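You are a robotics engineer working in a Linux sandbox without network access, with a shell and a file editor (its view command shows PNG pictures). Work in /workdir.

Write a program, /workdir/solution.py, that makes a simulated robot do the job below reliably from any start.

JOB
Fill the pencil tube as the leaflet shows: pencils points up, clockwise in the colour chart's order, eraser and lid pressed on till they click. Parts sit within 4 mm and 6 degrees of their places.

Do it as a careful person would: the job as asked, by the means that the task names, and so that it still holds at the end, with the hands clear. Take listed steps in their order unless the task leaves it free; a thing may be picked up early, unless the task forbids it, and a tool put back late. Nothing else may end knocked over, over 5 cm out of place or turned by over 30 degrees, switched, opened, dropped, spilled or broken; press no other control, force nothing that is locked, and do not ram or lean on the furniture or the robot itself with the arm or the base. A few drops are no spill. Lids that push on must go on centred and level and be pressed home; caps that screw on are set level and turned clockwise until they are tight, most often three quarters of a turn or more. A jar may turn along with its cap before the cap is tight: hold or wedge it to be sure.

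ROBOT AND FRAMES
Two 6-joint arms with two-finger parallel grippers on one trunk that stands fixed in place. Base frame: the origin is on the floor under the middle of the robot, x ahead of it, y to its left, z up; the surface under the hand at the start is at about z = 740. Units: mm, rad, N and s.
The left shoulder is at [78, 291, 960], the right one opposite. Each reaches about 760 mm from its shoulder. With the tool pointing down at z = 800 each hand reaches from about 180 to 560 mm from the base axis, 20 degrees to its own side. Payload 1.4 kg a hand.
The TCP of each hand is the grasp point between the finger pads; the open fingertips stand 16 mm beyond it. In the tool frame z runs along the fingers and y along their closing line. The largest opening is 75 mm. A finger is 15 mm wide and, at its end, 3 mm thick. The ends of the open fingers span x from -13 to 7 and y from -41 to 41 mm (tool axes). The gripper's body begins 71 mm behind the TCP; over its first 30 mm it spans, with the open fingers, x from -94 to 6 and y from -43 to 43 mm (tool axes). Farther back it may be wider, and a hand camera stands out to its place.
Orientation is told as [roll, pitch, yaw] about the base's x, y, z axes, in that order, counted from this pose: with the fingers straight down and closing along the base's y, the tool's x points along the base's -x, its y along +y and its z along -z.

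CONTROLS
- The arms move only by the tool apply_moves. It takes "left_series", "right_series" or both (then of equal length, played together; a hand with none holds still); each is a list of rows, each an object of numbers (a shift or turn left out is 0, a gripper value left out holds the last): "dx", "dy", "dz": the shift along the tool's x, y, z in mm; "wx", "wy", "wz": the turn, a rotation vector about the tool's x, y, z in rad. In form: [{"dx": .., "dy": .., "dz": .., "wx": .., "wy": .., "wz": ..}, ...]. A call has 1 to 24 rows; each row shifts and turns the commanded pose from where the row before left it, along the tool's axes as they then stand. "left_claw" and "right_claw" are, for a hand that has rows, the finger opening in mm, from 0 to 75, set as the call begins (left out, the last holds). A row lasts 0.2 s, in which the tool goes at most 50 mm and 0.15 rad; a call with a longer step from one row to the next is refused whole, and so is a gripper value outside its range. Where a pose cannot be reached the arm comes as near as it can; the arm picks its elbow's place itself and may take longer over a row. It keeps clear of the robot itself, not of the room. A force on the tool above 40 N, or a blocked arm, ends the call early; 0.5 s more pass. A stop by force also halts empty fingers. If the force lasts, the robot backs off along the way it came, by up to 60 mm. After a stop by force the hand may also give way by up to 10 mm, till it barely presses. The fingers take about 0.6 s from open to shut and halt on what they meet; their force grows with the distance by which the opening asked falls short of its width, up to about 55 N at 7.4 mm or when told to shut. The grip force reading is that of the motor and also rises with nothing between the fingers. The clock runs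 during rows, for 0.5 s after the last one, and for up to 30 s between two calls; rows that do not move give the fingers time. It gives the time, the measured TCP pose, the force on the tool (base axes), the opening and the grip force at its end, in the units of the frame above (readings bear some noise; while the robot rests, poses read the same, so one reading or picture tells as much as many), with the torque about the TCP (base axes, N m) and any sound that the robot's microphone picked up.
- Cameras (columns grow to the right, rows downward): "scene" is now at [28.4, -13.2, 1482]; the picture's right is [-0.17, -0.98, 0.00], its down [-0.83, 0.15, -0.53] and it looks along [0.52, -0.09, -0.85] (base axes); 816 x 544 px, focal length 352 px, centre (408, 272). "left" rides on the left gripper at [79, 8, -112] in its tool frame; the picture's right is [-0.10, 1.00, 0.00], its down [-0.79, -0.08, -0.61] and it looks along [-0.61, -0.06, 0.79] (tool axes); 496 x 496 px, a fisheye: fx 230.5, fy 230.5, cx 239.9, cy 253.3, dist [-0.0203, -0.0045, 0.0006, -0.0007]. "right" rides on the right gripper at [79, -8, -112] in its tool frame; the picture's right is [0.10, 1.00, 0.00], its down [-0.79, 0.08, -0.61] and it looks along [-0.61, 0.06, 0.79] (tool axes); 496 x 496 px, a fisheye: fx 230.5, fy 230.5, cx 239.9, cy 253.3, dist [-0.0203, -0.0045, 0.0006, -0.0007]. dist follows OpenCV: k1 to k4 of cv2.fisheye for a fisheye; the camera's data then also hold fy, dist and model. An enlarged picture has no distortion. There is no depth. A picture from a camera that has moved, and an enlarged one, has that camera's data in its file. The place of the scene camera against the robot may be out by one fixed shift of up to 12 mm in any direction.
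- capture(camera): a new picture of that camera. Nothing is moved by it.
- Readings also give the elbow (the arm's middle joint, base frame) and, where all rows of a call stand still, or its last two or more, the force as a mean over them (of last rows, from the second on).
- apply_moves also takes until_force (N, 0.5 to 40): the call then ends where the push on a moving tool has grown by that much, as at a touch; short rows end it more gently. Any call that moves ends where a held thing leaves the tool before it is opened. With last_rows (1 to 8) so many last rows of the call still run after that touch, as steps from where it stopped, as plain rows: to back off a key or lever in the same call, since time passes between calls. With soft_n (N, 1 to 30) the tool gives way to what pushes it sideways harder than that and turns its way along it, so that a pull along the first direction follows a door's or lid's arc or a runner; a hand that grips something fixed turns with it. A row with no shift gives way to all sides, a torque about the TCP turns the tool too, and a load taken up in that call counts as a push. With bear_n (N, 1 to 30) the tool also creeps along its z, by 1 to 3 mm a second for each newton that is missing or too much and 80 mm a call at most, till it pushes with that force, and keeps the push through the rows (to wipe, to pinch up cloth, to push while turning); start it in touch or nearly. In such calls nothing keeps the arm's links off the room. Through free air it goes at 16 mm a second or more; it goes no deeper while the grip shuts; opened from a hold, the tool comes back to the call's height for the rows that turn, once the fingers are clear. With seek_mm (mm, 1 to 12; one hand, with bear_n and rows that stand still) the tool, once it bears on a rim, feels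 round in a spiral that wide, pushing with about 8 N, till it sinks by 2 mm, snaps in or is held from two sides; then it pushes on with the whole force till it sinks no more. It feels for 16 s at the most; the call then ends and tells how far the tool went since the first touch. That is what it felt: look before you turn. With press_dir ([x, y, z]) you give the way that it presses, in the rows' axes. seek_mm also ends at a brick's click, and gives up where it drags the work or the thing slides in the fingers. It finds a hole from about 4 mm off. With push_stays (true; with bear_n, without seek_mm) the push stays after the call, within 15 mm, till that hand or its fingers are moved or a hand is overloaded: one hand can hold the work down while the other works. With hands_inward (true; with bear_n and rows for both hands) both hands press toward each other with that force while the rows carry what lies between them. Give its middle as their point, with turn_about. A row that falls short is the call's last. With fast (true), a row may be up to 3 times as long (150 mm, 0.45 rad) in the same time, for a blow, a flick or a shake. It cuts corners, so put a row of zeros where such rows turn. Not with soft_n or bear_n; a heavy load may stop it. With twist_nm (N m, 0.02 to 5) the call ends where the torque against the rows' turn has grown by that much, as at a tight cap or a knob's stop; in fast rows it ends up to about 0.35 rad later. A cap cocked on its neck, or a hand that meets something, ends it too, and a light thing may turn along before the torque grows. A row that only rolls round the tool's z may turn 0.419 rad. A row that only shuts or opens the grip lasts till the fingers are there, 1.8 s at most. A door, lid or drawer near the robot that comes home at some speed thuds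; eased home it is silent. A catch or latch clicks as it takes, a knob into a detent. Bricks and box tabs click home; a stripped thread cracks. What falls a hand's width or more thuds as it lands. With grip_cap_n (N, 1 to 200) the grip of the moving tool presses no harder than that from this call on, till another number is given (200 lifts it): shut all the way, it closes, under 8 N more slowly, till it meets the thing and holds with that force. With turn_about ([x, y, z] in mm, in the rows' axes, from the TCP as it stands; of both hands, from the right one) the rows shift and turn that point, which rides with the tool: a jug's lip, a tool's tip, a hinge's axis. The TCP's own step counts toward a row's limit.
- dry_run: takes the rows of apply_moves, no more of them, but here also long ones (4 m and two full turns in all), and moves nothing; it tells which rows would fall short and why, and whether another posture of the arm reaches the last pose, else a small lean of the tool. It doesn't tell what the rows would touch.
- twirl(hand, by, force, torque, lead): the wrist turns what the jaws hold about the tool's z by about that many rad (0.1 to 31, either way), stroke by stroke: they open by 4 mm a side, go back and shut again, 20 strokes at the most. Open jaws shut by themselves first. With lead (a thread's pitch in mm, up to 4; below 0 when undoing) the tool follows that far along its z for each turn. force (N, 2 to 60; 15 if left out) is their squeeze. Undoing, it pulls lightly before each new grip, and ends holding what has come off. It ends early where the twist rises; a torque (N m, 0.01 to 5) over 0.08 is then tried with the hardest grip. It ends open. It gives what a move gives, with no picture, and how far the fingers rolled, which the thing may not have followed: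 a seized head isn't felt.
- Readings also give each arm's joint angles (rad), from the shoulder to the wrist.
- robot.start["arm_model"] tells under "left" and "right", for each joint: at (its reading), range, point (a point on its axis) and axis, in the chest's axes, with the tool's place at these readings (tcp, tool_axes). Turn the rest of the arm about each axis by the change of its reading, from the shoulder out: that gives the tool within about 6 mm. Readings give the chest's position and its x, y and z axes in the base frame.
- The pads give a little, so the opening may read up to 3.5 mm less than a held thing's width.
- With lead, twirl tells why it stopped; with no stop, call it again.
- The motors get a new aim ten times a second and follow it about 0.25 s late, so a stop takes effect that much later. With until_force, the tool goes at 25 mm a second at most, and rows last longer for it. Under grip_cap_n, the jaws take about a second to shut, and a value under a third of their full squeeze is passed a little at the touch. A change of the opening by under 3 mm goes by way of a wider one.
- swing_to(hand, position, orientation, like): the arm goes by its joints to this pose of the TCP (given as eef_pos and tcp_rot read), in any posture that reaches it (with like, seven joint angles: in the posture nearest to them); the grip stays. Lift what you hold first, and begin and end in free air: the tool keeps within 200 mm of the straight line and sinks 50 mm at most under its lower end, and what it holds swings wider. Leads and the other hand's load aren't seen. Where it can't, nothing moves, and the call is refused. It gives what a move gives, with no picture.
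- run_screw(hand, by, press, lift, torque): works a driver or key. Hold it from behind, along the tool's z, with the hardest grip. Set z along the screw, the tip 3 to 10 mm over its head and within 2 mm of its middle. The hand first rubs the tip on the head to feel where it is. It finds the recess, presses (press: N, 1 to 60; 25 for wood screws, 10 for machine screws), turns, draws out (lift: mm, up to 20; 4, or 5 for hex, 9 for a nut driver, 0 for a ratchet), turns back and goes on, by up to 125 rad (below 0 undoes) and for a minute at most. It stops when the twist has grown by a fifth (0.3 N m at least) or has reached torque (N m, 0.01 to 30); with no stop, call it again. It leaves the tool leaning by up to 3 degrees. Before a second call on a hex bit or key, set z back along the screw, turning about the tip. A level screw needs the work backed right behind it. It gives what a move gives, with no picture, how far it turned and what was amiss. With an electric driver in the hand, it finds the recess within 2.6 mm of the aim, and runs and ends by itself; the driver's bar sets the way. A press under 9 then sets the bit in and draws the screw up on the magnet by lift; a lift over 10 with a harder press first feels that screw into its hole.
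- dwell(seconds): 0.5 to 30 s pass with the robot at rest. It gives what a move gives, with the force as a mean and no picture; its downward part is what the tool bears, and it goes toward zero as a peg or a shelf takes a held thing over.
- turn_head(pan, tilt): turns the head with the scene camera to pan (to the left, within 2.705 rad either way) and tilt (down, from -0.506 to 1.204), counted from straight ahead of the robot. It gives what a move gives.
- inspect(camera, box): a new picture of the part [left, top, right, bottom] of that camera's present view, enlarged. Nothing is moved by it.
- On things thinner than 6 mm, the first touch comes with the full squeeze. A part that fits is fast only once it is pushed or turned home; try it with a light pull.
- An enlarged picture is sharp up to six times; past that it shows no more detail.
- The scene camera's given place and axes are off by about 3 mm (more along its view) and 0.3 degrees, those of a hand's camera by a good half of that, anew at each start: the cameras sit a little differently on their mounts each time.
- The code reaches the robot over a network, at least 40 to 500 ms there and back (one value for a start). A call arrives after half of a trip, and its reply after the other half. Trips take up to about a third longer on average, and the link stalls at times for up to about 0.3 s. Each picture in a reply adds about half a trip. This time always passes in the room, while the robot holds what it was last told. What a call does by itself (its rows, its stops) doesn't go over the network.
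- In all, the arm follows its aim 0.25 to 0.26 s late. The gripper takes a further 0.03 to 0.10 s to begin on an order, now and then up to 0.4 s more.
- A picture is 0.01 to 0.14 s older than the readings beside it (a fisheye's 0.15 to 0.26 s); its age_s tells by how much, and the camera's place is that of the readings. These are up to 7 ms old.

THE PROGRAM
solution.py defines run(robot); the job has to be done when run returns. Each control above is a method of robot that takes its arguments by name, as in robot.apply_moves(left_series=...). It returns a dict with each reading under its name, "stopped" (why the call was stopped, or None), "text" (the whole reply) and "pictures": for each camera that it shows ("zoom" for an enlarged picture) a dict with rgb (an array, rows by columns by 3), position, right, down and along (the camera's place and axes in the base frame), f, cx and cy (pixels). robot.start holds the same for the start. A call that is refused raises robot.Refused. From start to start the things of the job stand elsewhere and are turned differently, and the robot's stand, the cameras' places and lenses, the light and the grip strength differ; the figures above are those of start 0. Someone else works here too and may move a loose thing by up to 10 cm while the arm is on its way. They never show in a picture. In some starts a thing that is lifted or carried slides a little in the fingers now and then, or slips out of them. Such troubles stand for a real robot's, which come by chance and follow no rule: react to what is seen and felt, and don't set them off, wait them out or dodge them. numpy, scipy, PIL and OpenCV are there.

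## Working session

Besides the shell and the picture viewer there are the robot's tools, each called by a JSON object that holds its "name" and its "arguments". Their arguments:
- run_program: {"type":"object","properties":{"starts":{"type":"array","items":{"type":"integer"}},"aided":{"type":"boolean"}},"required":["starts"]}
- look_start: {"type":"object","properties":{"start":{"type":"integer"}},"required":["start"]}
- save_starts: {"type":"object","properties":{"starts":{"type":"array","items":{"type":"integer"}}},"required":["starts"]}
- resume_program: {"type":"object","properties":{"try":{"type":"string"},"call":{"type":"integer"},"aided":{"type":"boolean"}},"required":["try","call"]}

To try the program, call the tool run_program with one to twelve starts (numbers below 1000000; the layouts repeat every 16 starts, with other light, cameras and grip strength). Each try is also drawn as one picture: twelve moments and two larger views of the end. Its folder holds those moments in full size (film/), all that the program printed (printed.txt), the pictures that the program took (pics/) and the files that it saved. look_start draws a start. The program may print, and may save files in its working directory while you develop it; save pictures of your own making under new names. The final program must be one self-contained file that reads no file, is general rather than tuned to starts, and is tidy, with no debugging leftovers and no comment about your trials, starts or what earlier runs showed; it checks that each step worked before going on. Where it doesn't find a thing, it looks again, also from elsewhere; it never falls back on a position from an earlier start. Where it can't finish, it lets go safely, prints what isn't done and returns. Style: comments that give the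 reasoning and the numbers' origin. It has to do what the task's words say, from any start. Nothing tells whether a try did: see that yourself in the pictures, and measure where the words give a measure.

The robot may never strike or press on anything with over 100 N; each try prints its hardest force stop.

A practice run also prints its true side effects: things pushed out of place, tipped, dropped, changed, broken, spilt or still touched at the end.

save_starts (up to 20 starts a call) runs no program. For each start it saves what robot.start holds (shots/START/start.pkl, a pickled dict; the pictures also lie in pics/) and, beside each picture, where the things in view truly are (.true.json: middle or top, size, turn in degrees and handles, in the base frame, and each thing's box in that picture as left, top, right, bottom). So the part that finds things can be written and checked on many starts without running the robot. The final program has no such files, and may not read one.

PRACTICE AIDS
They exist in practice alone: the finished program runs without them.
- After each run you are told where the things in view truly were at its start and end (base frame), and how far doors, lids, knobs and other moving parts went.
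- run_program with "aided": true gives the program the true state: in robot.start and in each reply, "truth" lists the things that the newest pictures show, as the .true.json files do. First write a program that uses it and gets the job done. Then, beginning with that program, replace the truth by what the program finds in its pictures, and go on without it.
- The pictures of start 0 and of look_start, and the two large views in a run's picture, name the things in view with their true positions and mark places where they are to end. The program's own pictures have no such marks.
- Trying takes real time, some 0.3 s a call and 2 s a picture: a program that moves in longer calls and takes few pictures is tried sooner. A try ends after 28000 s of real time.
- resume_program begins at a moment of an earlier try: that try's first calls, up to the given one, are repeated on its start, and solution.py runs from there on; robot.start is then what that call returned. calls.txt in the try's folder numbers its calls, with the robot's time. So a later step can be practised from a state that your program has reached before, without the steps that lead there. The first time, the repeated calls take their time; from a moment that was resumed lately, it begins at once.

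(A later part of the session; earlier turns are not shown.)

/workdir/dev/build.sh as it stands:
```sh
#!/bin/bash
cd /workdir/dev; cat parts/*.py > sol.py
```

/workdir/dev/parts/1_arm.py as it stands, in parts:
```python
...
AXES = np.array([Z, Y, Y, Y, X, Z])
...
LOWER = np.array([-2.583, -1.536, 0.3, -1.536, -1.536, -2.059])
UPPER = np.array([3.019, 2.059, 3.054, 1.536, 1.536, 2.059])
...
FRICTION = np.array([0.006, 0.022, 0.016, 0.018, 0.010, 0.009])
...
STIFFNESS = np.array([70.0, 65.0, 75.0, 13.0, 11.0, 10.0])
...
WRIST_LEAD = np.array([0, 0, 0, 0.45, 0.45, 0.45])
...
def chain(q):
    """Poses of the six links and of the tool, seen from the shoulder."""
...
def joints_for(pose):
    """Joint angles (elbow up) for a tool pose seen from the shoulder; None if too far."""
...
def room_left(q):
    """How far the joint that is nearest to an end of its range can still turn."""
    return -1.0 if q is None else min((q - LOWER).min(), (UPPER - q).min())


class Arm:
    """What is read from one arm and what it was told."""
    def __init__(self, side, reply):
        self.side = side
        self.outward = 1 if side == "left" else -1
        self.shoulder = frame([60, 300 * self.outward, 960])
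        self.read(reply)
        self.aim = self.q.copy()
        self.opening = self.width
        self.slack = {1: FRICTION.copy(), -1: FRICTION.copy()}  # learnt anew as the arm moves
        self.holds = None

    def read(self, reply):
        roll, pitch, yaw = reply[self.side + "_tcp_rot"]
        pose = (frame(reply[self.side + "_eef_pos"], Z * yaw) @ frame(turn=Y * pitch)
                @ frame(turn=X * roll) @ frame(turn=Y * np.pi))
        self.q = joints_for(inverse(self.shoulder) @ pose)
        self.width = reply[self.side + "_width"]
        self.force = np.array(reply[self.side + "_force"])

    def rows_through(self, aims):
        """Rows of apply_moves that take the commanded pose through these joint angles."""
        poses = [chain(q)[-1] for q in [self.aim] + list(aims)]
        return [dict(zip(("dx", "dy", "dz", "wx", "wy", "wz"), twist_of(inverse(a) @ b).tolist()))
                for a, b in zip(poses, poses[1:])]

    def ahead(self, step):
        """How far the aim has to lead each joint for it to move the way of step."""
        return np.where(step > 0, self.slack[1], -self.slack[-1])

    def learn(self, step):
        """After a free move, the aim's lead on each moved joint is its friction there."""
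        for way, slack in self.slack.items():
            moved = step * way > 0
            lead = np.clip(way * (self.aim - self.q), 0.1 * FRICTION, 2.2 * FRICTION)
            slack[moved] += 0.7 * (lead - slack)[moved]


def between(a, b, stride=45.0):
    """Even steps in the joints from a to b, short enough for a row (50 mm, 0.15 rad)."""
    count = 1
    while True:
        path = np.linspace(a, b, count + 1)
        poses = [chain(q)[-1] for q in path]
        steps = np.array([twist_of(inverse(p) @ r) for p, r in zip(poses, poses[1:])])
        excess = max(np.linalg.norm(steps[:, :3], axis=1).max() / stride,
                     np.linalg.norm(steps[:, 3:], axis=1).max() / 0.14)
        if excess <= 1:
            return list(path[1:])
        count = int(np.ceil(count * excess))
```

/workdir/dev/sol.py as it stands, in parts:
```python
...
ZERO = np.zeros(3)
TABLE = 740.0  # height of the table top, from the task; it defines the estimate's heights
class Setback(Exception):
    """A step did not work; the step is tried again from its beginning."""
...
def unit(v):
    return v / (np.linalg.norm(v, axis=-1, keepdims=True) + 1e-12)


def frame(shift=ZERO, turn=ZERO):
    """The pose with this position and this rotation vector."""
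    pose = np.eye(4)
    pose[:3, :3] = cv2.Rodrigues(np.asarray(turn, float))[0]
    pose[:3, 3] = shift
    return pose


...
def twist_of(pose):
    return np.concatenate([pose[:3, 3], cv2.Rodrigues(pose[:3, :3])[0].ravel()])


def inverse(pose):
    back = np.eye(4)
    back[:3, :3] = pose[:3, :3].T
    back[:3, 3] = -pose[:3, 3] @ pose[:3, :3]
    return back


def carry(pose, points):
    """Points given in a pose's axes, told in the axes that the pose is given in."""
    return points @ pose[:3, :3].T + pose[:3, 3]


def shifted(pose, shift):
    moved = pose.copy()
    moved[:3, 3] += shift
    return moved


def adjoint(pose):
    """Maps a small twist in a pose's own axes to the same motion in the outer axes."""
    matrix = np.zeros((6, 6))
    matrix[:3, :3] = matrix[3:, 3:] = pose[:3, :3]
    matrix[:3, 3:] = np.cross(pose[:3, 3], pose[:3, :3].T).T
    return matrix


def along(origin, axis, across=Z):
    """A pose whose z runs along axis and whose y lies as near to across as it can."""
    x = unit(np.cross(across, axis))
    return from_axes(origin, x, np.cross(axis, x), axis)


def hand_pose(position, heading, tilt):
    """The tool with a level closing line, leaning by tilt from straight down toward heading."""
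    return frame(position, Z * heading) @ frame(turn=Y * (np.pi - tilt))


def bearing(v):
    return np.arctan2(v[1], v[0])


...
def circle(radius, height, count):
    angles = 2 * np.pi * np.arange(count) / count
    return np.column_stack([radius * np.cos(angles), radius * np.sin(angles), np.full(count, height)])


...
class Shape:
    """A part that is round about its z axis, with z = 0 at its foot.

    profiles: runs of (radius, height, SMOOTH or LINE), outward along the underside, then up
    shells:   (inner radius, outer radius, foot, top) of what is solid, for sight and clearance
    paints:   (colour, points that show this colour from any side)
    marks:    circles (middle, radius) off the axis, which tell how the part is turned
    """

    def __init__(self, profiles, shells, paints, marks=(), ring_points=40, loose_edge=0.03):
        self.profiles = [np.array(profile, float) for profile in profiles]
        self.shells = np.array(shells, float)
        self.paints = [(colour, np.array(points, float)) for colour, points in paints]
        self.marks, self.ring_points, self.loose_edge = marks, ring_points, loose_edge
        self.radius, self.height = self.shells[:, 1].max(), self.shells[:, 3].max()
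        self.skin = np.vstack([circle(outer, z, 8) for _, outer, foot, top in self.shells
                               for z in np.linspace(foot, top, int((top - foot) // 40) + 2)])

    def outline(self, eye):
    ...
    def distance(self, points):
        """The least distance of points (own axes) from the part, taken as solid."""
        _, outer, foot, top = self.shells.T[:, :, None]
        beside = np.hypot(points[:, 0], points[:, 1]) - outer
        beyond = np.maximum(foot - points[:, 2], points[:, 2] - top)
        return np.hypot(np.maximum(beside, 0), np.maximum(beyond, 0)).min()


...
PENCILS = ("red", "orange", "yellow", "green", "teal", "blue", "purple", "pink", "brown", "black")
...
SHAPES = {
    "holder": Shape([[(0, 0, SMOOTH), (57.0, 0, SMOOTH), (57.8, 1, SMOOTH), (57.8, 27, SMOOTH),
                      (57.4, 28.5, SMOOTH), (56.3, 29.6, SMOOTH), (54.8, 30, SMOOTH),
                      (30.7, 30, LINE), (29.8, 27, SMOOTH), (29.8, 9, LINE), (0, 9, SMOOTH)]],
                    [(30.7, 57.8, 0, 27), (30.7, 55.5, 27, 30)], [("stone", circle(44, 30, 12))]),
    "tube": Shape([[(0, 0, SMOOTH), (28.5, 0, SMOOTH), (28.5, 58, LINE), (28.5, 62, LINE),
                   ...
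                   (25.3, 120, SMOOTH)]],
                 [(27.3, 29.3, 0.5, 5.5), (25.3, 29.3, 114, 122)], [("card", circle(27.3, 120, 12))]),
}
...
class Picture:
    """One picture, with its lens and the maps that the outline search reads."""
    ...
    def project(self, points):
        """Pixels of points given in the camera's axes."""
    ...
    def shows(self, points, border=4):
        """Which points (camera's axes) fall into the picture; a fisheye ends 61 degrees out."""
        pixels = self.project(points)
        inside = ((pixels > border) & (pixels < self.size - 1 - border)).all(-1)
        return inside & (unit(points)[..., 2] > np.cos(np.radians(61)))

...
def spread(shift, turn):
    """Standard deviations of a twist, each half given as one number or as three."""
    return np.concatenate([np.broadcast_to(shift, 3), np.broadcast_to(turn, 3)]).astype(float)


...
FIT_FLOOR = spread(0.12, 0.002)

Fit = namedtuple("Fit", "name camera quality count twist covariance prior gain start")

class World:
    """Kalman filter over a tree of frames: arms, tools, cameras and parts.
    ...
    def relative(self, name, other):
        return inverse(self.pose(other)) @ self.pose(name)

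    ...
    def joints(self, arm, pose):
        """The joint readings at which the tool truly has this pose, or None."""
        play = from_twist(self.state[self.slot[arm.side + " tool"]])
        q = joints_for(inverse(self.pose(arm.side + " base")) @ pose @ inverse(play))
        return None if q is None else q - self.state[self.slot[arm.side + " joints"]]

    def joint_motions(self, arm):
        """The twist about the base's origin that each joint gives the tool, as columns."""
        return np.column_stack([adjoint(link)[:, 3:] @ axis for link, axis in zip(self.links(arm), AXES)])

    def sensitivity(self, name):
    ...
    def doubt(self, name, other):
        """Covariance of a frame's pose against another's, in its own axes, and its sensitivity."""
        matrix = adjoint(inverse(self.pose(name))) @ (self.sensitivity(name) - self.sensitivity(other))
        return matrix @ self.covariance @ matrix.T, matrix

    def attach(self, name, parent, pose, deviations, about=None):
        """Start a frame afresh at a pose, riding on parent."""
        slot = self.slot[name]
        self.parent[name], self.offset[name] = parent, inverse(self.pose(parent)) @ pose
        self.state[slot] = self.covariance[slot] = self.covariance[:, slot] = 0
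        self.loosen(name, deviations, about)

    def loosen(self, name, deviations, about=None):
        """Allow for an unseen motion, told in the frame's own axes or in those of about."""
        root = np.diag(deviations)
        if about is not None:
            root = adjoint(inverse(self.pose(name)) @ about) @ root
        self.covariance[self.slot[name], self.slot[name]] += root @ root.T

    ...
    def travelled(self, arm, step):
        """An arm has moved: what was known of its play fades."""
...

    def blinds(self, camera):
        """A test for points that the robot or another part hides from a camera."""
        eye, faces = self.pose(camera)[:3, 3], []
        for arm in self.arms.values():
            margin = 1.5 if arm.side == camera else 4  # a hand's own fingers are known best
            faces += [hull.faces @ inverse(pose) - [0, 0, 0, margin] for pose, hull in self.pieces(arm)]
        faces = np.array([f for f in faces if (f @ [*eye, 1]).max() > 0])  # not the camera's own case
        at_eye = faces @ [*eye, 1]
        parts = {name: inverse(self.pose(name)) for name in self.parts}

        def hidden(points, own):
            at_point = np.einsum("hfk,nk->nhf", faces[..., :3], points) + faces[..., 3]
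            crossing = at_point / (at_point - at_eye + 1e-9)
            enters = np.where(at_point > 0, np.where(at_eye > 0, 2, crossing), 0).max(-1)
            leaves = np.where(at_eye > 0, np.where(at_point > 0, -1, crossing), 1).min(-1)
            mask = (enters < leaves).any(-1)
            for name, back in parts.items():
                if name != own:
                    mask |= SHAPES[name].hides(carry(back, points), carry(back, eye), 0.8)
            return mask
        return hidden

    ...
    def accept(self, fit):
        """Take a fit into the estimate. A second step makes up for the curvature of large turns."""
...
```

View /workdir/v/a.jpg

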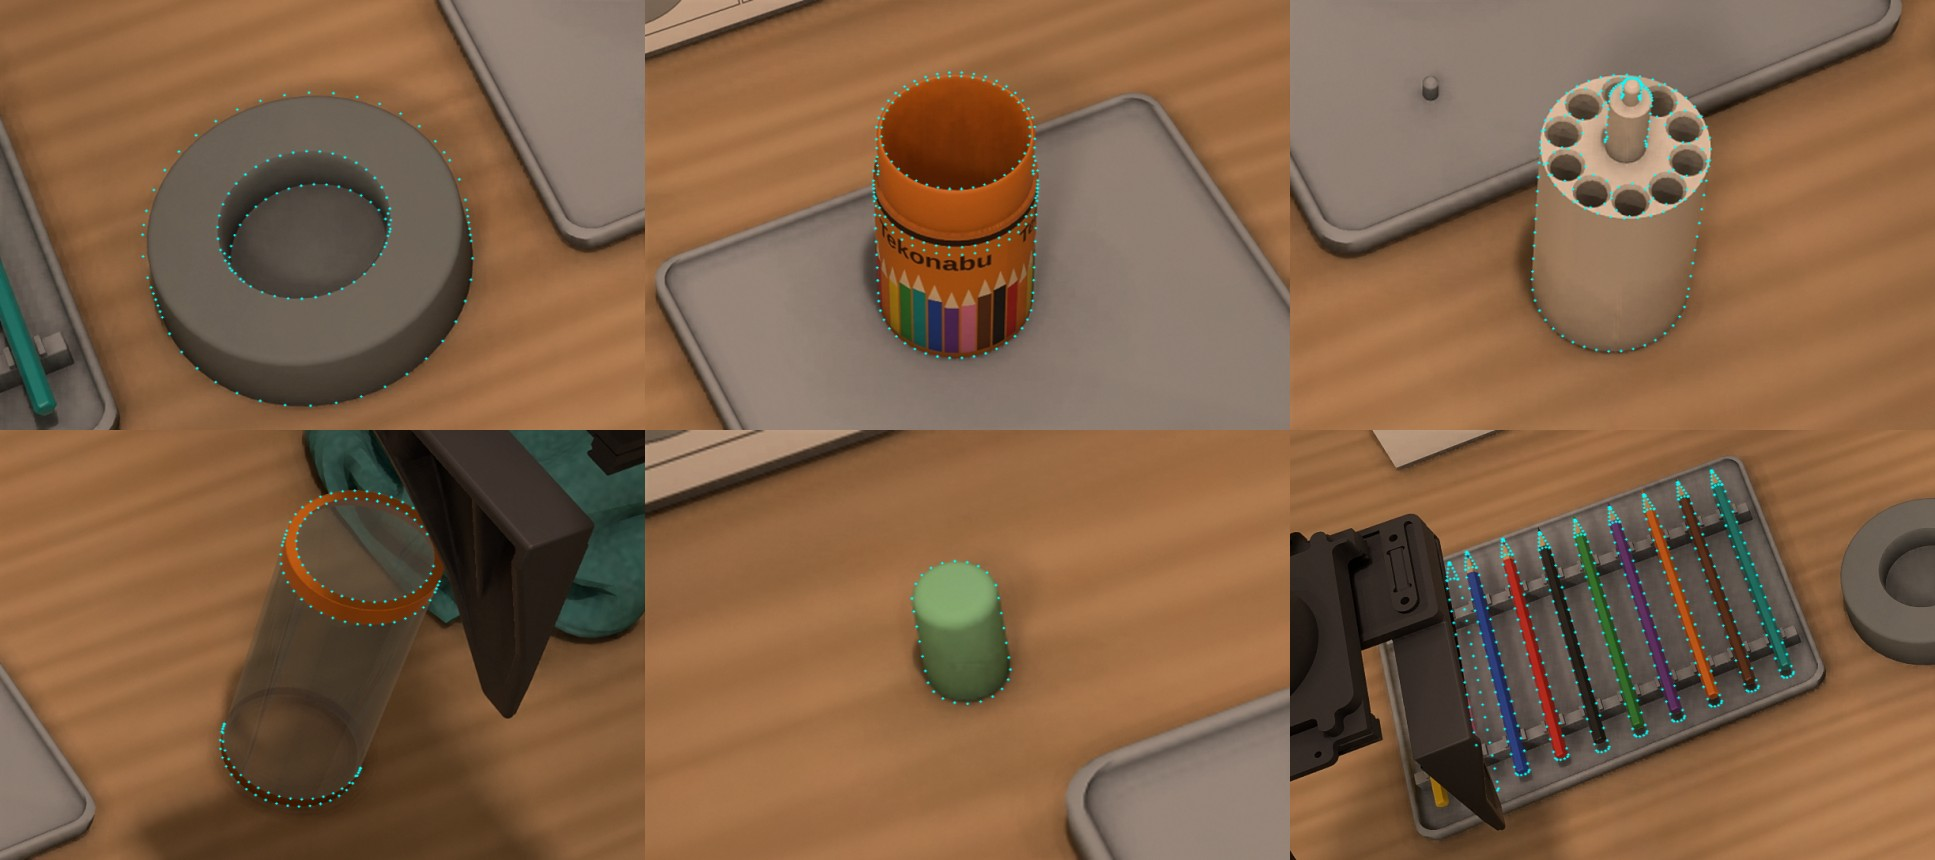

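```bash
cd /workdir/dev/parts; python3 - <<'E'
p='2_shapes.py';s=open(p).read()
s=s.replace('''    shells:   (inner radius, outer radius, foot, top) of what is solid, for sight and clearance
''','''    shells:   (inner radius, outer radius, foot, top) of what is solid and cannot be seen through
    clear:    further shells, which can be seen through
''')
s=s.replace("marks=(), ring_points=40, loose_edge=0.03):","clear=(), marks=(), ring_points=40, loose_edge=0.03):")
s=s.replace('''        self.radius, self.height = self.shells[:, 1].max(), self.shells[:, 3].max()
        self.skin = np.vstack([circle(outer, z, 8) for _, outer, foot, top in self.shells
                               for z in np.linspace(foot, top, int((top - foot) // 40) + 2)])
''','''        self.solids = np.array([*shells, *clear], float)
        self.radius, self.height = self.solids[:, 1].max(), self.solids[:, 3].max()
        self.skin = np.vstack([circle(outer, z, int(outer / 2) + 3) for _, outer, foot, top in self.solids
                               for z in np.linspace(foot, top, int((top - foot) // 15) + 2)])
''')
s=s.replace("_, outer, foot, top = self.shells.T[:, :, None]","_, outer, foot, top = self.solids.T[:, :, None]")
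s=s.replace('''[("card", circle(27.3, 120, 12))]),''','''[("card", circle(27.3, 120, 12))],
                 clear=[(27.3, 29.3, 5.5, 114)]),''')
open(p,'w').write(s)
p='1_arm.py';s=open(p).read()
s=s.replace('''        self.read(reply)
        self.aim = self.q.copy()
''','''        self.read(reply)
        self.aim = self.q.copy()
        self.last_way = np.zeros(6)  # the way each joint last moved
''')
open(p,'w').write(s)
p='4_world.py';s=open(p).read()
s=s.replace('''    def joint_motions(self, arm):
        """The twist about the base's origin that each joint gives the tool, as columns."""
        return np.column_stack([adjoint(link)[:, 3:] @ axis for link, axis in zip(self.links(arm), AXES)])
''','''    def joint_motions(self, arm, about=ZERO):
        """The twist about a point that each joint gives the tool, as columns."""
        links = np.array(self.links(arm)[:6])
        axes = np.einsum("kij,kj->ki", links[:, :3, :3], AXES)
        return np.hstack([np.cross(axes, about - links[:, :3, 3]), axes]).T
''')
s=s.replace('''    def blinds(self, camera):''','''    def obstacles(self, arm, ignore=()):
        """Points on the parts and on the other arm, which an arm has to keep away from."""
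        points = [carry(self.pose(name), SHAPES[name].skin) for name in self.parts
                  if name != arm.holds and name not in ignore]
        for other in self.arms.values():
            if other is not arm:
                points += [carry(pose, hull.skin) for pose, hull in self.pieces(other)]
        return np.vstack(points)

    def clearance(self, arm, q, obstacles, opening=None, fingertips=True):
        """The least distance of an arm and its load from the obstacles and from the table."""
        pieces = self.pieces(arm, q, opening)[2:]
        faces = np.vstack([hull.faces @ inverse(pose) for pose, hull in pieces])
        gaps = (obstacles @ faces[:, :3].T + faces[:, 3]).reshape(len(obstacles), len(pieces), -1).max(-1)
        low = [carry(pose, hull.skin)[:, 2].min() for pose, hull in pieces[:None if fingertips else -2]]
        gap = min(gaps.min(), min(low) - TABLE - TRAY_RIM)
        if arm.holds:
            shape = SHAPES[arm.holds]
            pose = self.links(arm, q)[-1] @ self.relative(arm.holds, arm.side + " tool")
            gap = min(gap, shape.distance(carry(inverse(pose), obstacles)),
                      carry(pose, shape.skin)[:, 2].min() - TABLE - TRAY_RIM)
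        return gap

    def blinds(self, camera):''')
s=s.replace("Fit = namedtuple(","TRAY_RIM = 10.0  # the trays are not tracked, so everything keeps above their rims\n\nFit = namedtuple(")
open(p,'w').write(s)
E
cat > 5_rig.py <<'E'

# ------------------------------------------------------------------ moving and looking

GOOD_FIT = 0.5  # share of an outline found on edges; true fits give 0.6 to 0.95, false ones less
# What a steering step may leave: sideways, in height, in lean and in turn about the upright.
STEER_SCALE = np.array([0.3, 0.3, 1.5, 0.010, 0.010, 0.05])
# By how much a joint that is moved misses its goal (rad); the first one has backlash too.
STEER_SCATTER = np.array([0.0030, 0.0012, 0.0016, 0.0012, 0.0012, 0.0012])
JOINT_SETS = np.array(list(itertools.product((0, 1), repeat=6)))


class Rig:
    """The robot's controls, kept in step with the estimate."""

    def __init__(self, robot):
        self.robot = robot
        self.arms = {side: Arm(side, robot.start) for side in ("left", "right")}
        self.views = {name: Picture(name, data) for name, data in robot.start["pictures"].items()}
        self.world = World(self.arms, self.views)
        self.clicks = 0

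    def tool(self, arm):
        return self.world.pose(arm.side + " tool")

    def note(self, reply):
        """Take in the readings of a reply."""
        self.clicks += "click" in reply["text"]
        for arm in self.arms.values():
            before = arm.q
            arm.read(reply)
            self.world.travelled(arm, arm.q - before)

    def play(self, arm, aims, still=1, **options):
        """Take an arm's aim through joint angles, a row each. False if it was cut short."""
        rows = arm.rows_through(aims) + [{}] * still
        arm.aim = aims[-1] if len(aims) else arm.aim
        for first in range(0, len(rows), 24):
            reply = self.robot.apply_moves(**{arm.side + "_series": rows[first:first + 24]}, **options)
            self.note(reply)
            if reply["stopped"] or any("out of reach" in key for key in reply):
                arm.aim = arm.q.copy()  # the robot then commands the pose that it has got to
                return False
        return True

    def drive(self, arm, waypoints, stride, moved=np.ones(6), extra=np.zeros(6), **options):
        """Move the joints through waypoints, each aim leading its joint by friction and lag."""
        path, here = [], arm.q
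        for waypoint in waypoints:
            path += between(here, waypoint, stride)
            here = waypoint
        steps = np.diff([arm.q, *path, path[-1]], axis=0)
        way = np.where(abs(steps[-2]) > 1e-6, np.sign(steps[-2]), 0) * moved
        # A joint that is to stay gets its aim eased toward the middle of its friction.
        middle = (arm.slack[1] - arm.slack[-1]) / 2
        rest = middle + 0.6 * np.clip(arm.aim - arm.q - middle - extra, -FRICTION, FRICTION)
        leads = np.where(way != 0, arm.ahead(steps[:-1]), rest) + extra + WRIST_LEAD * steps[1:]
        aims = []
        for aim in np.clip(path + leads, LOWER + 0.005, UPPER - 0.005):
            aims += between(aims[-1] if aims else arm.aim, aim, 49, 0.149)
        arm.last_way = np.where(way != 0, way, arm.last_way)
        return self.play(arm, aims, **options)

    def travel(self, arm, goal, **options):
        """Go to joint angles through free air, drawing the hand up and back where that is needed."""
        obstacles = self.world.obstacles(arm)
        ends = [self.world.clearance(arm, q, obstacles) for q in (arm.q, goal)]
        best, best_gap = None, -np.inf
        for lifts in sorted(itertools.product((0, 0.15, 0.35, 0.6), repeat=2), key=sum):
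            # Leaning the upper arm back lifts the hand; the wrist takes back most of the tilt.
            vias = [np.clip(q + lift * np.array([0, -1, 0, 0.6, 0, 0]), LOWER + 0.05, UPPER - 0.05)
                    for q, lift in zip((arm.q, goal), lifts) if lift]
            route = [arm.q, *vias, goal]
            path = [q for a, b in zip(route, route[1:]) for q in between(a, b, 30)]
            # 35 mm cover the lag and the cut corners; next to the ends their own gap must do.
            wanted = [min(35, ends[0] + 4 * k, ends[1] + 4 * (len(path) - 1 - k)) for k in range(len(path))]
            gap = min(self.world.clearance(arm, q, obstacles) - want for q, want in zip(path, wanted))
            if gap > best_gap:
                best, best_gap = route[1:], gap
            if gap > -1:
                break
        if best_gap < -25 or not self.drive(arm, best, 42, still=3, **options):
            raise Setback(f"the {arm.side} arm found no free way")

    def park(self, arm, swing=0.9):
        """Fold an arm away to its own side, where it hides nothing."""
        goal = np.array([swing * arm.outward, -0.35, 1.95, 0.8, 0, 0])
        if abs(goal - arm.q).max() > 0.15:
            self.travel(arm, goal)

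    def miss(self, arm, goal, point, q=None):
        """What a point of the tool and the tool's turn lack of a goal pose, in the base's axes."""
        tool = self.world.links(arm, q)[-1]
        return np.concatenate([carry(goal, point) - carry(tool, point), twist_of(goal @ inverse(tool))[3:]])

    def steer(self, arm, goal, point=ZERO, stride=12, push=0, touching=False):
        """One step toward a goal pose, weighing the miss at a point of the tool.

        Every joint that moves adds its own scatter, so the step uses just the set of joints
        that promises the least miss. push (N) leans the aims downward on top of that.
        """
        motions = self.world.joint_motions(arm, carry(self.tool(arm), point))
        scaled, miss = motions / STEER_SCALE[:, None], self.miss(arm, goal, point) / STEER_SCALE
        solvers = np.linalg.pinv(scaled * JOINT_SETS[:, None, :])
        steps = solvers @ miss
        scatter = STEER_SCATTER * np.where(steps * arm.last_way > 0, 1, 1.5) * JOINT_SETS
        cost = ((miss - steps @ scaled.T) ** 2).sum(1) + (scatter ** 2 * (scaled ** 2).sum(0)).sum(1)
        choice = 1 + np.argmin(cost[1:])
        step = steps[choice]
        step = step + solvers[choice] @ (self.miss(arm, goal, point, arm.q + step) / STEER_SCALE)
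        step = (step - np.clip(0.15 * step, -0.002, 0.002)) * JOINT_SETS[choice]  # short needs no turning back
        extra = -push * motions[2] / 1000 / STIFFNESS
        if room_left(arm.q + step) < 0:
            raise Setback(f"the {arm.side} arm is at the end of its reach")
        free = self.drive(arm, [arm.q + step], stride, JOINT_SETS[choice], extra,
                          still=int(abs(step).max() > 0.004))
        if free and not touching:
            arm.learn(step)
        return free

    def glide(self, arm, goal, point=ZERO, within=2.0, stride=12, leg=45):
        """Steer along a straight line, leg by leg, until the point is within so many mm."""
        tries = 7
        while tries:
            miss = self.miss(arm, goal, point)
            length = np.linalg.norm(miss[:3])
            if np.linalg.norm(miss[:3] * [1, 1, 0.7]) < within and np.linalg.norm(miss[3:]) < 0.03 * within:
                return
            share = 1 / np.ceil(length / leg + 1e-9)
            tries -= 1 if share == 1 else 0.2
            if not self.steer(arm, shifted(goal, (share - 1) * miss[:3]), point, stride) or tries < 0:
                break
        if np.linalg.norm(self.miss(arm, goal, point)[:3]) > 2 * within + 1:
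            raise Setback(f"the {arm.side} hand was held up")

    def claw(self, arm, opening, squeeze=200):
        """Set the fingers and give them time; told to shut, they hold with squeeze newtons."""
        arm.opening = opening
        self.play(arm, [], still=5 if opening == 0 else 2, grip_cap_n=squeeze, **{arm.side + "_claw": opening})

    def picture(self, camera, points=None, margin=0):
        """A new picture: the whole view, or enlarged so that it holds these points."""
        view = self.views[camera]
        box = None if points is None else self.box(view, carry(inverse(self.world.pose(camera)), points), margin)
        if box is None:
            data = self.robot.capture(camera=camera)["pictures"][camera]
        else:
            data = self.robot.inspect(camera=camera, box=box)["pictures"]["zoom"]
        picture = Picture(camera, data, view.wood)
        if camera == "scene":
            self.world.offset[camera] = picture.pose
        else:  # the picture's pose is a newer and finer reading of the arm than the last reply
            arm = self.arms[camera]
            arm.q = joints_for(inverse(arm.shoulder) @ picture.pose @ inverse(self.world.offset[camera]))
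        return picture

    @staticmethod
    def box(view, points, margin):
        """The part of a view to enlarge for points (camera's axes) that may be margin mm off."""
        points = points[view.shows(points)]
        if not len(points):
            return None
        pixels = view.project(points)
        pad = 3 + margin * view.focal / np.linalg.norm(points, axis=1).min()
        low, high = pixels.min(0) - pad, pixels.max(0) + pad
        least = view.size / 6 if view.fisheye is None else 50  # past six times nothing is gained
        half = np.minimum(np.maximum(high - low, least), view.size) / 2
        middle = np.clip((low + high) / 2, half, view.size - half)
        # A fisheye's box is enlarged only if its corners lie within 63 degrees (247 pixels).
        while view.fisheye is not None and np.linalg.norm(abs(middle - view.centre) + half) > 247:
            if half.max() < 25:
                return None
            middle, half = middle - unit(middle - view.centre), half - half / half.max()
        return [int(v) for v in (*(middle - half), *(middle + half))]

    def look(self, camera, names, focus=None):
        """Measure parts in one picture. Per part: True if seen, False if not there, None if hidden."""
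        world = self.world
        if focus is None:
            focus = np.vstack([carry(world.pose(name), SHAPES[name].skin) for name in names])
        margin = 2.5 * np.sqrt(np.diag(world.doubt(names[0], camera)[0])[:3].max())
        picture, seen = self.picture(camera, focus, margin), {}
        for name in names:
            world.loosen(name, FIT_FLOOR / 2)  # the same view again is no fresh evidence
            fit = world.fit(picture, name)
            seen[name] = fit and bool(fit.quality > GOOD_FIT)
            if seen[name]:
                world.accept(fit)
        return seen

E
python3 - <<'E'
p='1_arm.py';s=open(p).read()
s=s.replace("def between(a, b, stride=45.0):","def between(a, b, stride, swing=0.125):")
s=s.replace('''"""Even steps in the joints from a to b, short enough for a row (50 mm, 0.15 rad)."""''','''"""Even steps in the joints from a to b, in which the tool goes stride and turns swing at most."""''')
s=s.replace(".max() / 0.14)",".max() / swing)")
open(p,'w').write(s)
E
cd ..; ./build.sh; cat > /workdir/solution.py <<'E'
import sys,os,time,pickle
sys.path.insert(0,'/workdir/dev')
from sol import *
np.set_printoptions(precision=3,suppress=True,linewidth=200)
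NAMES={'round stone holder':'holder','short card tube':'tube','ten-hole insert':'insert','round cap eraser':'eraser','tall clear lid':'lid',**{c+' drawing pencil':c for c in PENCILS}}
def run(robot):
    start=int(os.getcwd().split('start')[-1]);rig=Rig(robot);w=rig.world;L,R=rig.arms['left'],rig.arms['right'];data=[]
    rig.park(L);rig.park(R)
    r=robot.capture(camera='scene');data.append(('raw',None,r['pictures']['scene'],None))
    for t in r['truth']:
        n=NAMES.get(t['name'])
        if n in PENCILS:
            a=np.radians(t['yaw']+90);ax=np.array([np.cos(a),np.sin(a),0]);w.attach(n,None,along(np.array(t['centre'])+Z*.4-87.5*ax,ax,np.cross(Z,ax)),spread(.5,.005))
        elif n: w.attach(n,None,frame([*t['centre'][:2],t['foot_top_z'][0]],Z*np.radians(t['yaw'])),spread(.4,.003))
    poses={n:w.pose(n) for n in w.parts}
    ins=robot.inspect
    class Spy:
        def __getattr__(s,k): return getattr(robot,k)
        def inspect(s,**k): s.last=robot.inspect(**k);s.data=s.last['pictures']['zoom'];return s.last
        def capture(s,**k): s.last=robot.capture(**k);s.data=s.last['pictures'][k['camera']];return s.last
    rig.robot=spy=Spy()
    def look(cam,names):
        if cam!='scene': q=rig.arms[cam].q
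        seen=rig.look(cam,names)
        if cam!='scene': print('   pic-read',twist_of(inverse(chain(q)[-1])@chain(rig.arms[cam].q)[-1])*[1,1,1,1e3,1e3,1e3])
        data.append((cam,names,spy.data,pickle.dumps(w)));print(cam,seen,round(spy.data['f']))
    for n in('holder','tube','insert','lid','eraser'):
        if n in poses: look('scene',[n])
    look('scene',list(PENCILS))
    for arm,n,views in((R,'holder',[(.75,60,20)]),(R,'tube',[(.5,90,40),(.85,60,15)]),(R,'insert',[(.4,50,40),(.8,40,5)]),(R,'lid',[(.6,60,20),(.9,50,-20)]),(R,'eraser',[(.7,55,25)]),(L,'blue',[(.7,55,25)]),(L,'orange',[(.6,55,25)])):
        if n not in poses: continue
        for tilt,back,up in views:
            p=carry(poses[n],Z*dict(holder=50,tube=70,insert=105,lid=112,eraser=20).get(n,50));h=bearing(poses[n][:3,2]) if n in PENCILS else bearing(p-arm.shoulder[:3,3])
            T=hand_pose(p,h,tilt);T=shifted(T,-T[:3,2]*back+Z*up);q=w.joints(arm,T)
            if room_left(q)<.1 or w.clearance(arm,q,w.obstacles(arm))<18: print('skip',n);continue
            if arm is L: rig.park(R)
            t=time.process_time();rig.travel(arm,q);print(n,'miss',rig.miss(arm,T,ZERO),round(time.process_time()-t,2));look(arm.side,[n])
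            if n in PENCILS: look(arm.side,list(PENCILS))
    pickle.dump((poses,{k:v.wood for k,v in rig.views.items()},data),open('data.pkl','wb'))
E
cd /workdir/dev; python3 -c "import sol"
```

```text
(no output)
```

{"name": "run_program", "arguments": {"starts": [2], "aided": true}}

```text
start 2: the program ran to its end; ended at 44 s after 30 calls; force stops 0; side effects: none; picture: runs/013_start2/film.png
truly, at the start (base frame, mm): round stone holder middle [459.0, -99.0, 755.0], turned 98.0 degrees; short card tube middle [550.0, -284.0, 790.0], turned 104.0 degrees; ten-hole insert middle [378.0, -262.0, 796.0], turned 13.0 degrees; red drawing pencil middle [520.0, 151.0, 761.0], turned -90.0 degrees; orange drawing pencil middle [520.0, 55.0, 761.0], turned -90.0 degrees; yellow drawing pencil middle [520.0, 223.0, 761.0], turned -90.0 degrees; green drawing pencil middle [520.0, 103.0, 761.0], turned -90.0 degrees; teal drawing pencil middle [520.0, 7.0, 761.0], turned -90.0 degrees; blue drawing pencil middle [520.0, 175.0, 761.0], turned -90.0 degrees; purple drawing pencil middle [520.0, 79.0, 761.0], turned -90.0 degrees; pink drawing pencil middle [520.0, 199.0, 761.0], turned -90.0 degrees; brown drawing pencil middle [520.0, 31.0, 761.0], turned -90.0 degrees; black drawing pencil middle [520.0, 127.0, 761.0], turned -90.0 degrees; round cap eraser middle [649.0, -183.0, 752.0], turned 30.0 degrees; tall clear lid middle [422.0, -488.0, 801.0], turned -89.0 degrees; pencil tray middle [520.0, 115.0, 750.0], turned -90.0 degrees
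truly, at the end (base frame, mm): round stone holder middle [459.0, -99.0, 755.0], turned 98.0 degrees; short card tube middle [550.0, -284.0, 790.0], turned 104.0 degrees; ten-hole insert middle [378.0, -262.0, 796.0], turned 13.0 degrees; red drawing pencil middle [520.0, 151.0, 761.0], turned -90.0 degrees; orange drawing pencil middle [520.0, 55.0, 761.0], turned -90.0 degrees; yellow drawing pencil middle [520.0, 223.0, 761.0], turned -90.0 degrees; green drawing pencil middle [520.0, 103.0, 761.0], turned -90.0 degrees; teal drawing pencil middle [520.0, 7.0, 761.0], turned -90.0 degrees; blue drawing pencil middle [520.0, 175.0, 761.0], turned -90.0 degrees; purple drawing pencil middle [520.0, 79.0, 761.0], turned -90.0 degrees; pink drawing pencil middle [520.0, 199.0, 761.0], turned -90.0 degrees; brown drawing pencil middle [520.0, 31.0, 761.0], turned -90.0 degrees; black drawing pencil middle [520.0, 127.0, 761.0], turned -90.0 degrees; round cap eraser middle [649.0, -183.0, 752.0], turned 30.0 degrees; tall clear lid middle [422.0, -488.0, 801.0], turned -89.0 degrees; pencil tray middle [520.0, 115.0, 750.0], turned -90.0 degrees
scene {'holder': True} 2271
scene {'tube': True} 2271
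scene {'insert': True} 2271
scene {'lid': True} 2271
scene {'eraser': True} 2271
scene {'red': True, 'orange': True, 'yellow': True, 'green': True, 'teal': True, 'blue': True, 'purple': True, 'pink': True, 'brown': True, 'black': True} 1862
holder miss [ 6.275 -0.8    6.601 -0.008 -0.026  0.006] 0.07
   pic-read [-0.306 -0.062  0.109  0.406  0.007 -1.826]
right {'holder': True} 254
tube miss [ 2.134  4.771  4.086 -0.001 -0.002  0.009] 0.03
   pic-read [-0.219 -0.338 -0.058 -0.836 -0.482 -1.47 ]
right {'tube': True} 765
tube miss [ 1.088 -0.402  2.996 -0.001 -0.009 -0.003] 0.03
   pic-read [-0.145 -0.354 -0.003  2.02  -0.346 -0.955]
right {'tube': True} 648
insert miss [-0.982  1.837 -1.966  0.001  0.006  0.003] 0.05
   pic-read [ 0.163 -0.243  0.033  0.243 -1.296 -0.444]
right {'insert': True} 849
insert miss [-6.573  0.884 -2.518 -0.002  0.011  0.002] 0.03
   pic-read [-0.294 -0.012  0.338  1.552  0.436 -0.884]
right {'insert': True} 524
lid miss [ 2.729 -0.579  4.071 -0.001 -0.011 -0.003] 0.07
   pic-read [-0.084 -0.385 -0.045 -0.488 -1.141 -0.679]
right {'lid': True} 573
skip lid
eraser miss [ 3.57  -1.139  5.856 -0.001 -0.018 -0.005] 0.18
   pic-read [-0.052 -0.293  0.085  0.438 -1.667 -0.949]
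right {'eraser': True} 1815
blue miss [ 0.468 -0.1    6.366 -0.002 -0.009  0.002] 0.06
   pic-read [ 0.28  -0.014  0.071  1.769  0.191 -0.153]
left {'blue': True} 455
   pic-read [ 0.064  0.015  0.078 -0.113  0.004 -0.035]
left {'red': True, 'orange': True, 'yellow': True, 'green': True, 'teal': True, 'blue': True, 'purple': True, 'pink': True, 'brown': True, 'black': True} 236
orange miss [ 3.442  0.018  2.924 -0.007 -0.012  0.007] 0.02
   pic-read [ 0.262 -0.132  0.145  0.766 -0.597 -0.72 ]
left {'orange': True} 814
   pic-read [-0.095  0.108  0.05   0.011 -0.077 -0.145]
left {'red': True, 'orange': True, 'yellow': True, 'green': True, 'teal': True, 'blue': True, 'purple': True, 'pink': True, 'brown': True, 'black': True} 268
```

```bash
cd /workdir; sed -i "s/^def run(robot):/def run(robot):\n    sys.stdout=open('log.txt','w',buffering=1)/" solution.py
```

```text
(no output)
```

{"name": "run_program", "arguments": {"starts": [4,6,8,9,13], "aided": true}}

```text
start 4: the program ran to its end; ended at 54 s after 30 calls; force stops 0; side effects: none; picture: runs/014_start4/film.png
truly, at the start (base frame, mm): round stone holder middle [515.0, -50.0, 755.0], turned -90.0 degrees; short card tube middle [551.0, -214.0, 790.0], turned 44.0 degrees; ten-hole insert middle [484.0, -303.0, 802.0], turned -153.0 degrees; red drawing pencil middle [526.0, 197.0, 761.0], turned -94.0 degrees; orange drawing pencil middle [519.0, 101.0, 761.0], turned -94.0 degrees; yellow drawing pencil middle [531.0, 268.0, 761.0], turned -94.0 degrees; green drawing pencil middle [523.0, 149.0, 761.0], turned -94.0 degrees; teal drawing pencil middle [516.0, 53.0, 761.0], turned -94.0 degrees; blue drawing pencil middle [528.0, 220.0, 761.0], turned -94.0 degrees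; purple drawing pencil middle [521.0, 125.0, 761.0], turned -94.0 degrees; pink drawing pencil middle [529.0, 244.0, 761.0], turned -94.0 degrees; brown drawing pencil middle [518.0, 77.0, 761.0], turned -94.0 degrees; black drawing pencil middle [524.0, 173.0, 761.0], turned -94.0 degrees; round cap eraser middle [419.0, -77.0, 752.0], turned 163.0 degrees; tall clear lid middle [652.0, -217.0, 801.0], turned -168.0 degrees; pencil tray middle [524.0, 161.0, 750.0], turned -94.0 degrees
truly, at the end (base frame, mm): round stone holder middle [515.0, -50.0, 755.0], turned -90.0 degrees; short card tube middle [551.0, -214.0, 790.0], turned 44.0 degrees; ten-hole insert middle [484.0, -303.0, 802.0], turned -153.0 degrees; red drawing pencil middle [526.0, 197.0, 761.0], turned -94.0 degrees; orange drawing pencil middle [519.0, 101.0, 761.0], turned -94.0 degrees; yellow drawing pencil middle [531.0, 268.0, 761.0], turned -94.0 degrees; green drawing pencil middle [523.0, 149.0, 761.0], turned -94.0 degrees; teal drawing pencil middle [516.0, 53.0, 761.0], turned -94.0 degrees; blue drawing pencil middle [528.0, 220.0, 761.0], turned -94.0 degrees; purple drawing pencil middle [521.0, 125.0, 761.0], turned -94.0 degrees; pink drawing pencil middle [529.0, 244.0, 761.0], turned -94.0 degrees; brown drawing pencil middle [518.0, 77.0, 761.0], turned -94.0 degrees; black drawing pencil middle [524.0, 173.0, 761.0], turned -94.0 degrees; round cap eraser middle [419.0, -77.0, 752.0], turned 163.0 degrees; tall clear lid middle [652.0, -217.0, 801.0], turned -168.0 degrees; pencil tray middle [524.0, 161.0, 750.0], turned -94.0 degrees

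start 6: the program ran to its end; ended at 37 s after 24 calls; force stops 0; side effects: none; picture: runs/014_start6/film.png
truly, at the start (base frame, mm): round stone holder middle [503.0, -148.0, 755.0], turned -88.0 degrees; short card tube middle [637.0, -201.0, 784.0], turned 144.0 degrees; ten-hole insert middle [650.0, -385.0, 796.0], turned 148.0 degrees; red drawing pencil middle [520.0, 101.0, 761.0], turned -90.0 degrees; orange drawing pencil middle [520.0, 5.0, 761.0], turned -90.0 degrees; yellow drawing pencil middle [520.0, 173.0, 761.0], turned -90.0 degrees; green drawing pencil middle [520.0, 53.0, 761.0], turned -90.0 degrees; teal drawing pencil middle [520.0, -43.0, 761.0], turned -90.0 degrees; blue drawing pencil middle [520.0, 125.0, 761.0], turned -90.0 degrees; purple drawing pencil middle [520.0, 29.0, 761.0], turned -90.0 degrees; pink drawing pencil middle [520.0, 149.0, 761.0], turned -90.0 degrees; brown drawing pencil middle [520.0, -19.0, 761.0], turned -90.0 degrees; black drawing pencil middle [520.0, 77.0, 761.0], turned -90.0 degrees; round cap eraser middle [493.0, -423.0, 758.0], turned -108.0 degrees; tall clear lid middle [485.0, -294.0, 807.0], turned 88.0 degrees; tube tray middle [515.0, -340.0, 747.0], turned -90.0 degrees
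truly, at the end (base frame, mm): round stone holder middle [503.0, -148.0, 755.0], turned -88.0 degrees; short card tube middle [637.0, -201.0, 784.0], turned 144.0 degrees; ten-hole insert middle [650.0, -385.0, 796.0], turned 148.0 degrees; red drawing pencil middle [520.0, 101.0, 761.0], turned -90.0 degrees; orange drawing pencil middle [520.0, 5.0, 761.0], turned -90.0 degrees; yellow drawing pencil middle [520.0, 173.0, 761.0], turned -90.0 degrees; green drawing pencil middle [520.0, 53.0, 761.0], turned -90.0 degrees; teal drawing pencil middle [520.0, -43.0, 761.0], turned -90.0 degrees; blue drawing pencil middle [520.0, 125.0, 761.0], turned -90.0 degrees; purple drawing pencil middle [520.0, 29.0, 761.0], turned -90.0 degrees; pink drawing pencil middle [520.0, 149.0, 761.0], turned -90.0 degrees; brown drawing pencil middle [520.0, -19.0, 761.0], turned -90.0 degrees; black drawing pencil middle [520.0, 77.0, 761.0], turned -90.0 degrees; round cap eraser middle [493.0, -423.0, 758.0], turned -108.0 degrees; tall clear lid middle [485.0, -294.0, 807.0], turned 88.0 degrees; pencil tray middle [520.0, 65.0, 750.0], turned -90.0 degrees

start 8: the program ran to its end; ended at 52 s after 30 calls; force stops 0; side effects: none; picture: runs/014_start8/film.png
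truly, at the start (base frame, mm): round stone holder middle [525.0, -153.0, 755.0], turned -93.0 degrees; short card tube middle [569.0, -305.0, 790.0], turned -108.0 degrees; ten-hole insert middle [358.0, -390.0, 796.0], turned -7.0 degrees; red drawing pencil middle [532.0, 104.0, 761.0], turned -85.0 degrees; orange drawing pencil middle [541.0, 8.0, 761.0], turned -85.0 degrees; yellow drawing pencil middle [525.0, 175.0, 761.0], turned -85.0 degrees; green drawing pencil middle [536.0, 56.0, 761.0], turned -85.0 degrees; teal drawing pencil middle [545.0, -40.0, 761.0], turned -85.0 degrees; blue drawing pencil middle [530.0, 127.0, 761.0], turned -85.0 degrees; purple drawing pencil middle [538.0, 32.0, 761.0], turned -85.0 degrees; pink drawing pencil middle [527.0, 151.0, 761.0], turned -85.0 degrees; brown drawing pencil middle [543.0, -16.0, 761.0], turned -85.0 degrees; black drawing pencil middle [534.0, 80.0, 761.0], turned -85.0 degrees; round cap eraser middle [625.0, -531.0, 752.0], turned 32.0 degrees; tall clear lid middle [401.0, -142.0, 801.0], turned -31.0 degrees; tube tray middle [515.0, -340.0, 747.0], turned -90.0 degrees
truly, at the end (base frame, mm): round stone holder middle [525.0, -153.0, 755.0], turned -93.0 degrees; short card tube middle [569.0, -305.0, 790.0], turned -108.0 degrees; ten-hole insert middle [358.0, -390.0, 796.0], turned -7.0 degrees; red drawing pencil middle [532.0, 104.0, 761.0], turned -85.0 degrees; orange drawing pencil middle [541.0, 8.0, 761.0], turned -85.0 degrees; yellow drawing pencil middle [525.0, 175.0, 761.0], turned -85.0 degrees; green drawing pencil middle [536.0, 56.0, 761.0], turned -85.0 degrees; teal drawing pencil middle [545.0, -40.0, 761.0], turned -85.0 degrees; blue drawing pencil middle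 [530.0, 127.0, 761.0], turned -85.0 degrees; purple drawing pencil middle [538.0, 32.0, 761.0], turned -85.0 degrees; pink drawing pencil middle [527.0, 151.0, 761.0], turned -85.0 degrees; brown drawing pencil middle [543.0, -16.0, 761.0], turned -85.0 degrees; black drawing pencil middle [534.0, 80.0, 761.0], turned -85.0 degrees; round cap eraser middle [625.0, -531.0, 752.0], turned 32.0 degrees; tall clear lid middle [401.0, -142.0, 801.0], turned -31.0 degrees; pencil tray middle [536.0, 68.0, 750.0], turned -85.0 degrees

start 9: the program ran to its end; ended at 44 s after 25 calls; force stops 0; side effects: none; picture: runs/014_start9/film.png
truly, at the start (base frame, mm): round stone holder middle [631.0, 131.0, 755.0], turned 139.0 degrees; short card tube middle [392.0, 103.0, 784.0], turned 44.0 degrees; ten-hole insert middle [704.0, -21.0, 802.0], turned 179.0 degrees; red drawing pencil middle [437.0, 297.0, 761.0], turned -45.0 degrees; orange drawing pencil middle [505.0, 229.0, 761.0], turned -45.0 degrees; yellow drawing pencil middle [387.0, 348.0, 761.0], turned -45.0 degrees; green drawing pencil middle [471.0, 263.0, 761.0], turned -45.0 degrees; teal drawing pencil middle [539.0, 195.0, 761.0], turned -45.0 degrees; blue drawing pencil middle [420.0, 314.0, 761.0], turned -45.0 degrees; purple drawing pencil middle [488.0, 246.0, 761.0], turned -45.0 degrees; pink drawing pencil middle [403.0, 331.0, 761.0], turned -45.0 degrees; brown drawing pencil middle [522.0, 212.0, 761.0], turned -45.0 degrees; black drawing pencil middle [454.0, 280.0, 761.0], turned -45.0 degrees; round cap eraser middle [632.0, -125.0, 752.0], turned -163.0 degrees; tall clear lid middle [566.0, -28.0, 801.0], turned -57.0 degrees; pencil tray middle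 [463.0, 272.0, 750.0], turned -45.0 degrees
truly, at the end (base frame, mm): round stone holder middle [631.0, 131.0, 755.0], turned 139.0 degrees; short card tube middle [392.0, 103.0, 784.0], turned 44.0 degrees; ten-hole insert middle [704.0, -21.0, 802.0], turned 179.0 degrees; red drawing pencil middle [437.0, 297.0, 761.0], turned -45.0 degrees; orange drawing pencil middle [505.0, 229.0, 761.0], turned -45.0 degrees; yellow drawing pencil middle [387.0, 348.0, 761.0], turned -45.0 degrees; green drawing pencil middle [471.0, 263.0, 761.0], turned -45.0 degrees; teal drawing pencil middle [539.0, 195.0, 761.0], turned -45.0 degrees; blue drawing pencil middle [420.0, 314.0, 761.0], turned -45.0 degrees; purple drawing pencil middle [488.0, 246.0, 761.0], turned -45.0 degrees; pink drawing pencil middle [403.0, 331.0, 761.0], turned -45.0 degrees; brown drawing pencil middle [522.0, 212.0, 761.0], turned -45.0 degrees; black drawing pencil middle [454.0, 280.0, 761.0], turned -45.0 degrees; round cap eraser middle [632.0, -125.0, 752.0], turned -163.0 degrees; tall clear lid middle [566.0, -28.0, 801.0], turned -57.0 degrees; pencil tray middle [463.0, 272.0, 750.0], turned -45.0 degrees

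start 13: the program ran to its end; ended at 46 s after 28 calls; force stops 0; side effects: none; picture: runs/014_start13/film.png
truly, at the start (base frame, mm): round stone holder middle [627.0, -152.0, 755.0], turned 5.0 degrees; short card tube middle [519.0, -206.0, 784.0], turned -5.0 degrees; ten-hole insert middle [345.0, -509.0, 796.0], turned -69.0 degrees; red drawing pencil middle [520.0, 101.0, 761.0], turned -90.0 degrees; orange drawing pencil middle [520.0, 5.0, 761.0], turned -90.0 degrees; yellow drawing pencil middle [520.0, 173.0, 761.0], turned -90.0 degrees; green drawing pencil middle [520.0, 53.0, 761.0], turned -90.0 degrees; teal drawing pencil middle [520.0, -43.0, 761.0], turned -90.0 degrees; blue drawing pencil middle [520.0, 125.0, 761.0], turned -90.0 degrees; purple drawing pencil middle [520.0, 29.0, 761.0], turned -90.0 degrees; pink drawing pencil middle [520.0, 149.0, 761.0], turned -90.0 degrees; brown drawing pencil middle [520.0, -19.0, 761.0], turned -90.0 degrees; black drawing pencil middle [520.0, 77.0, 761.0], turned -90.0 degrees; round cap eraser middle [510.0, -147.0, 752.0], turned -128.0 degrees; tall clear lid middle [532.0, -371.0, 807.0], turned -32.0 degrees; tube tray middle [516.0, -340.0, 747.0], turned -90.0 degrees
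truly, at the end (base frame, mm): round stone holder middle [627.0, -152.0, 755.0], turned 5.0 degrees; short card tube middle [519.0, -206.0, 784.0], turned -5.0 degrees; ten-hole insert middle [345.0, -509.0, 796.0], turned -69.0 degrees; red drawing pencil middle [520.0, 101.0, 761.0], turned -90.0 degrees; orange drawing pencil middle [520.0, 5.0, 761.0], turned -90.0 degrees; yellow drawing pencil middle [520.0, 173.0, 761.0], turned -90.0 degrees; green drawing pencil middle [520.0, 53.0, 761.0], turned -90.0 degrees; teal drawing pencil middle [520.0, -43.0, 761.0], turned -90.0 degrees; blue drawing pencil middle [520.0, 125.0, 761.0], turned -90.0 degrees; purple drawing pencil middle [520.0, 29.0, 761.0], turned -90.0 degrees; pink drawing pencil middle [520.0, 149.0, 761.0], turned -90.0 degrees; brown drawing pencil middle [520.0, -19.0, 761.0], turned -90.0 degrees; black drawing pencil middle [520.0, 77.0, 761.0], turned -90.0 degrees; round cap eraser middle [510.0, -147.0, 752.0], turned -128.0 degrees; tall clear lid middle [532.0, -371.0, 807.0], turned -32.0 degrees; pencil tray middle [520.0, 65.0, 750.0], turned -90.0 degrees
```

```bash
cd /workdir; grep -c . runs/014*/log.txt; grep -h -E "False|None|skip" runs/014*/log.txt | cut -c1-200
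```

```text
runs/014_start13/log.txt:36
runs/014_start4/log.txt:38
runs/014_start6/log.txt:32
runs/014_start8/log.txt:38
runs/014_start9/log.txt:32
skip lid
skip eraser
skip lid
left {'blue': False} 474
skip tube
skip insert
skip insert
skip lid
skip lid
skip holder
skip insert
skip insert
skip lid
```

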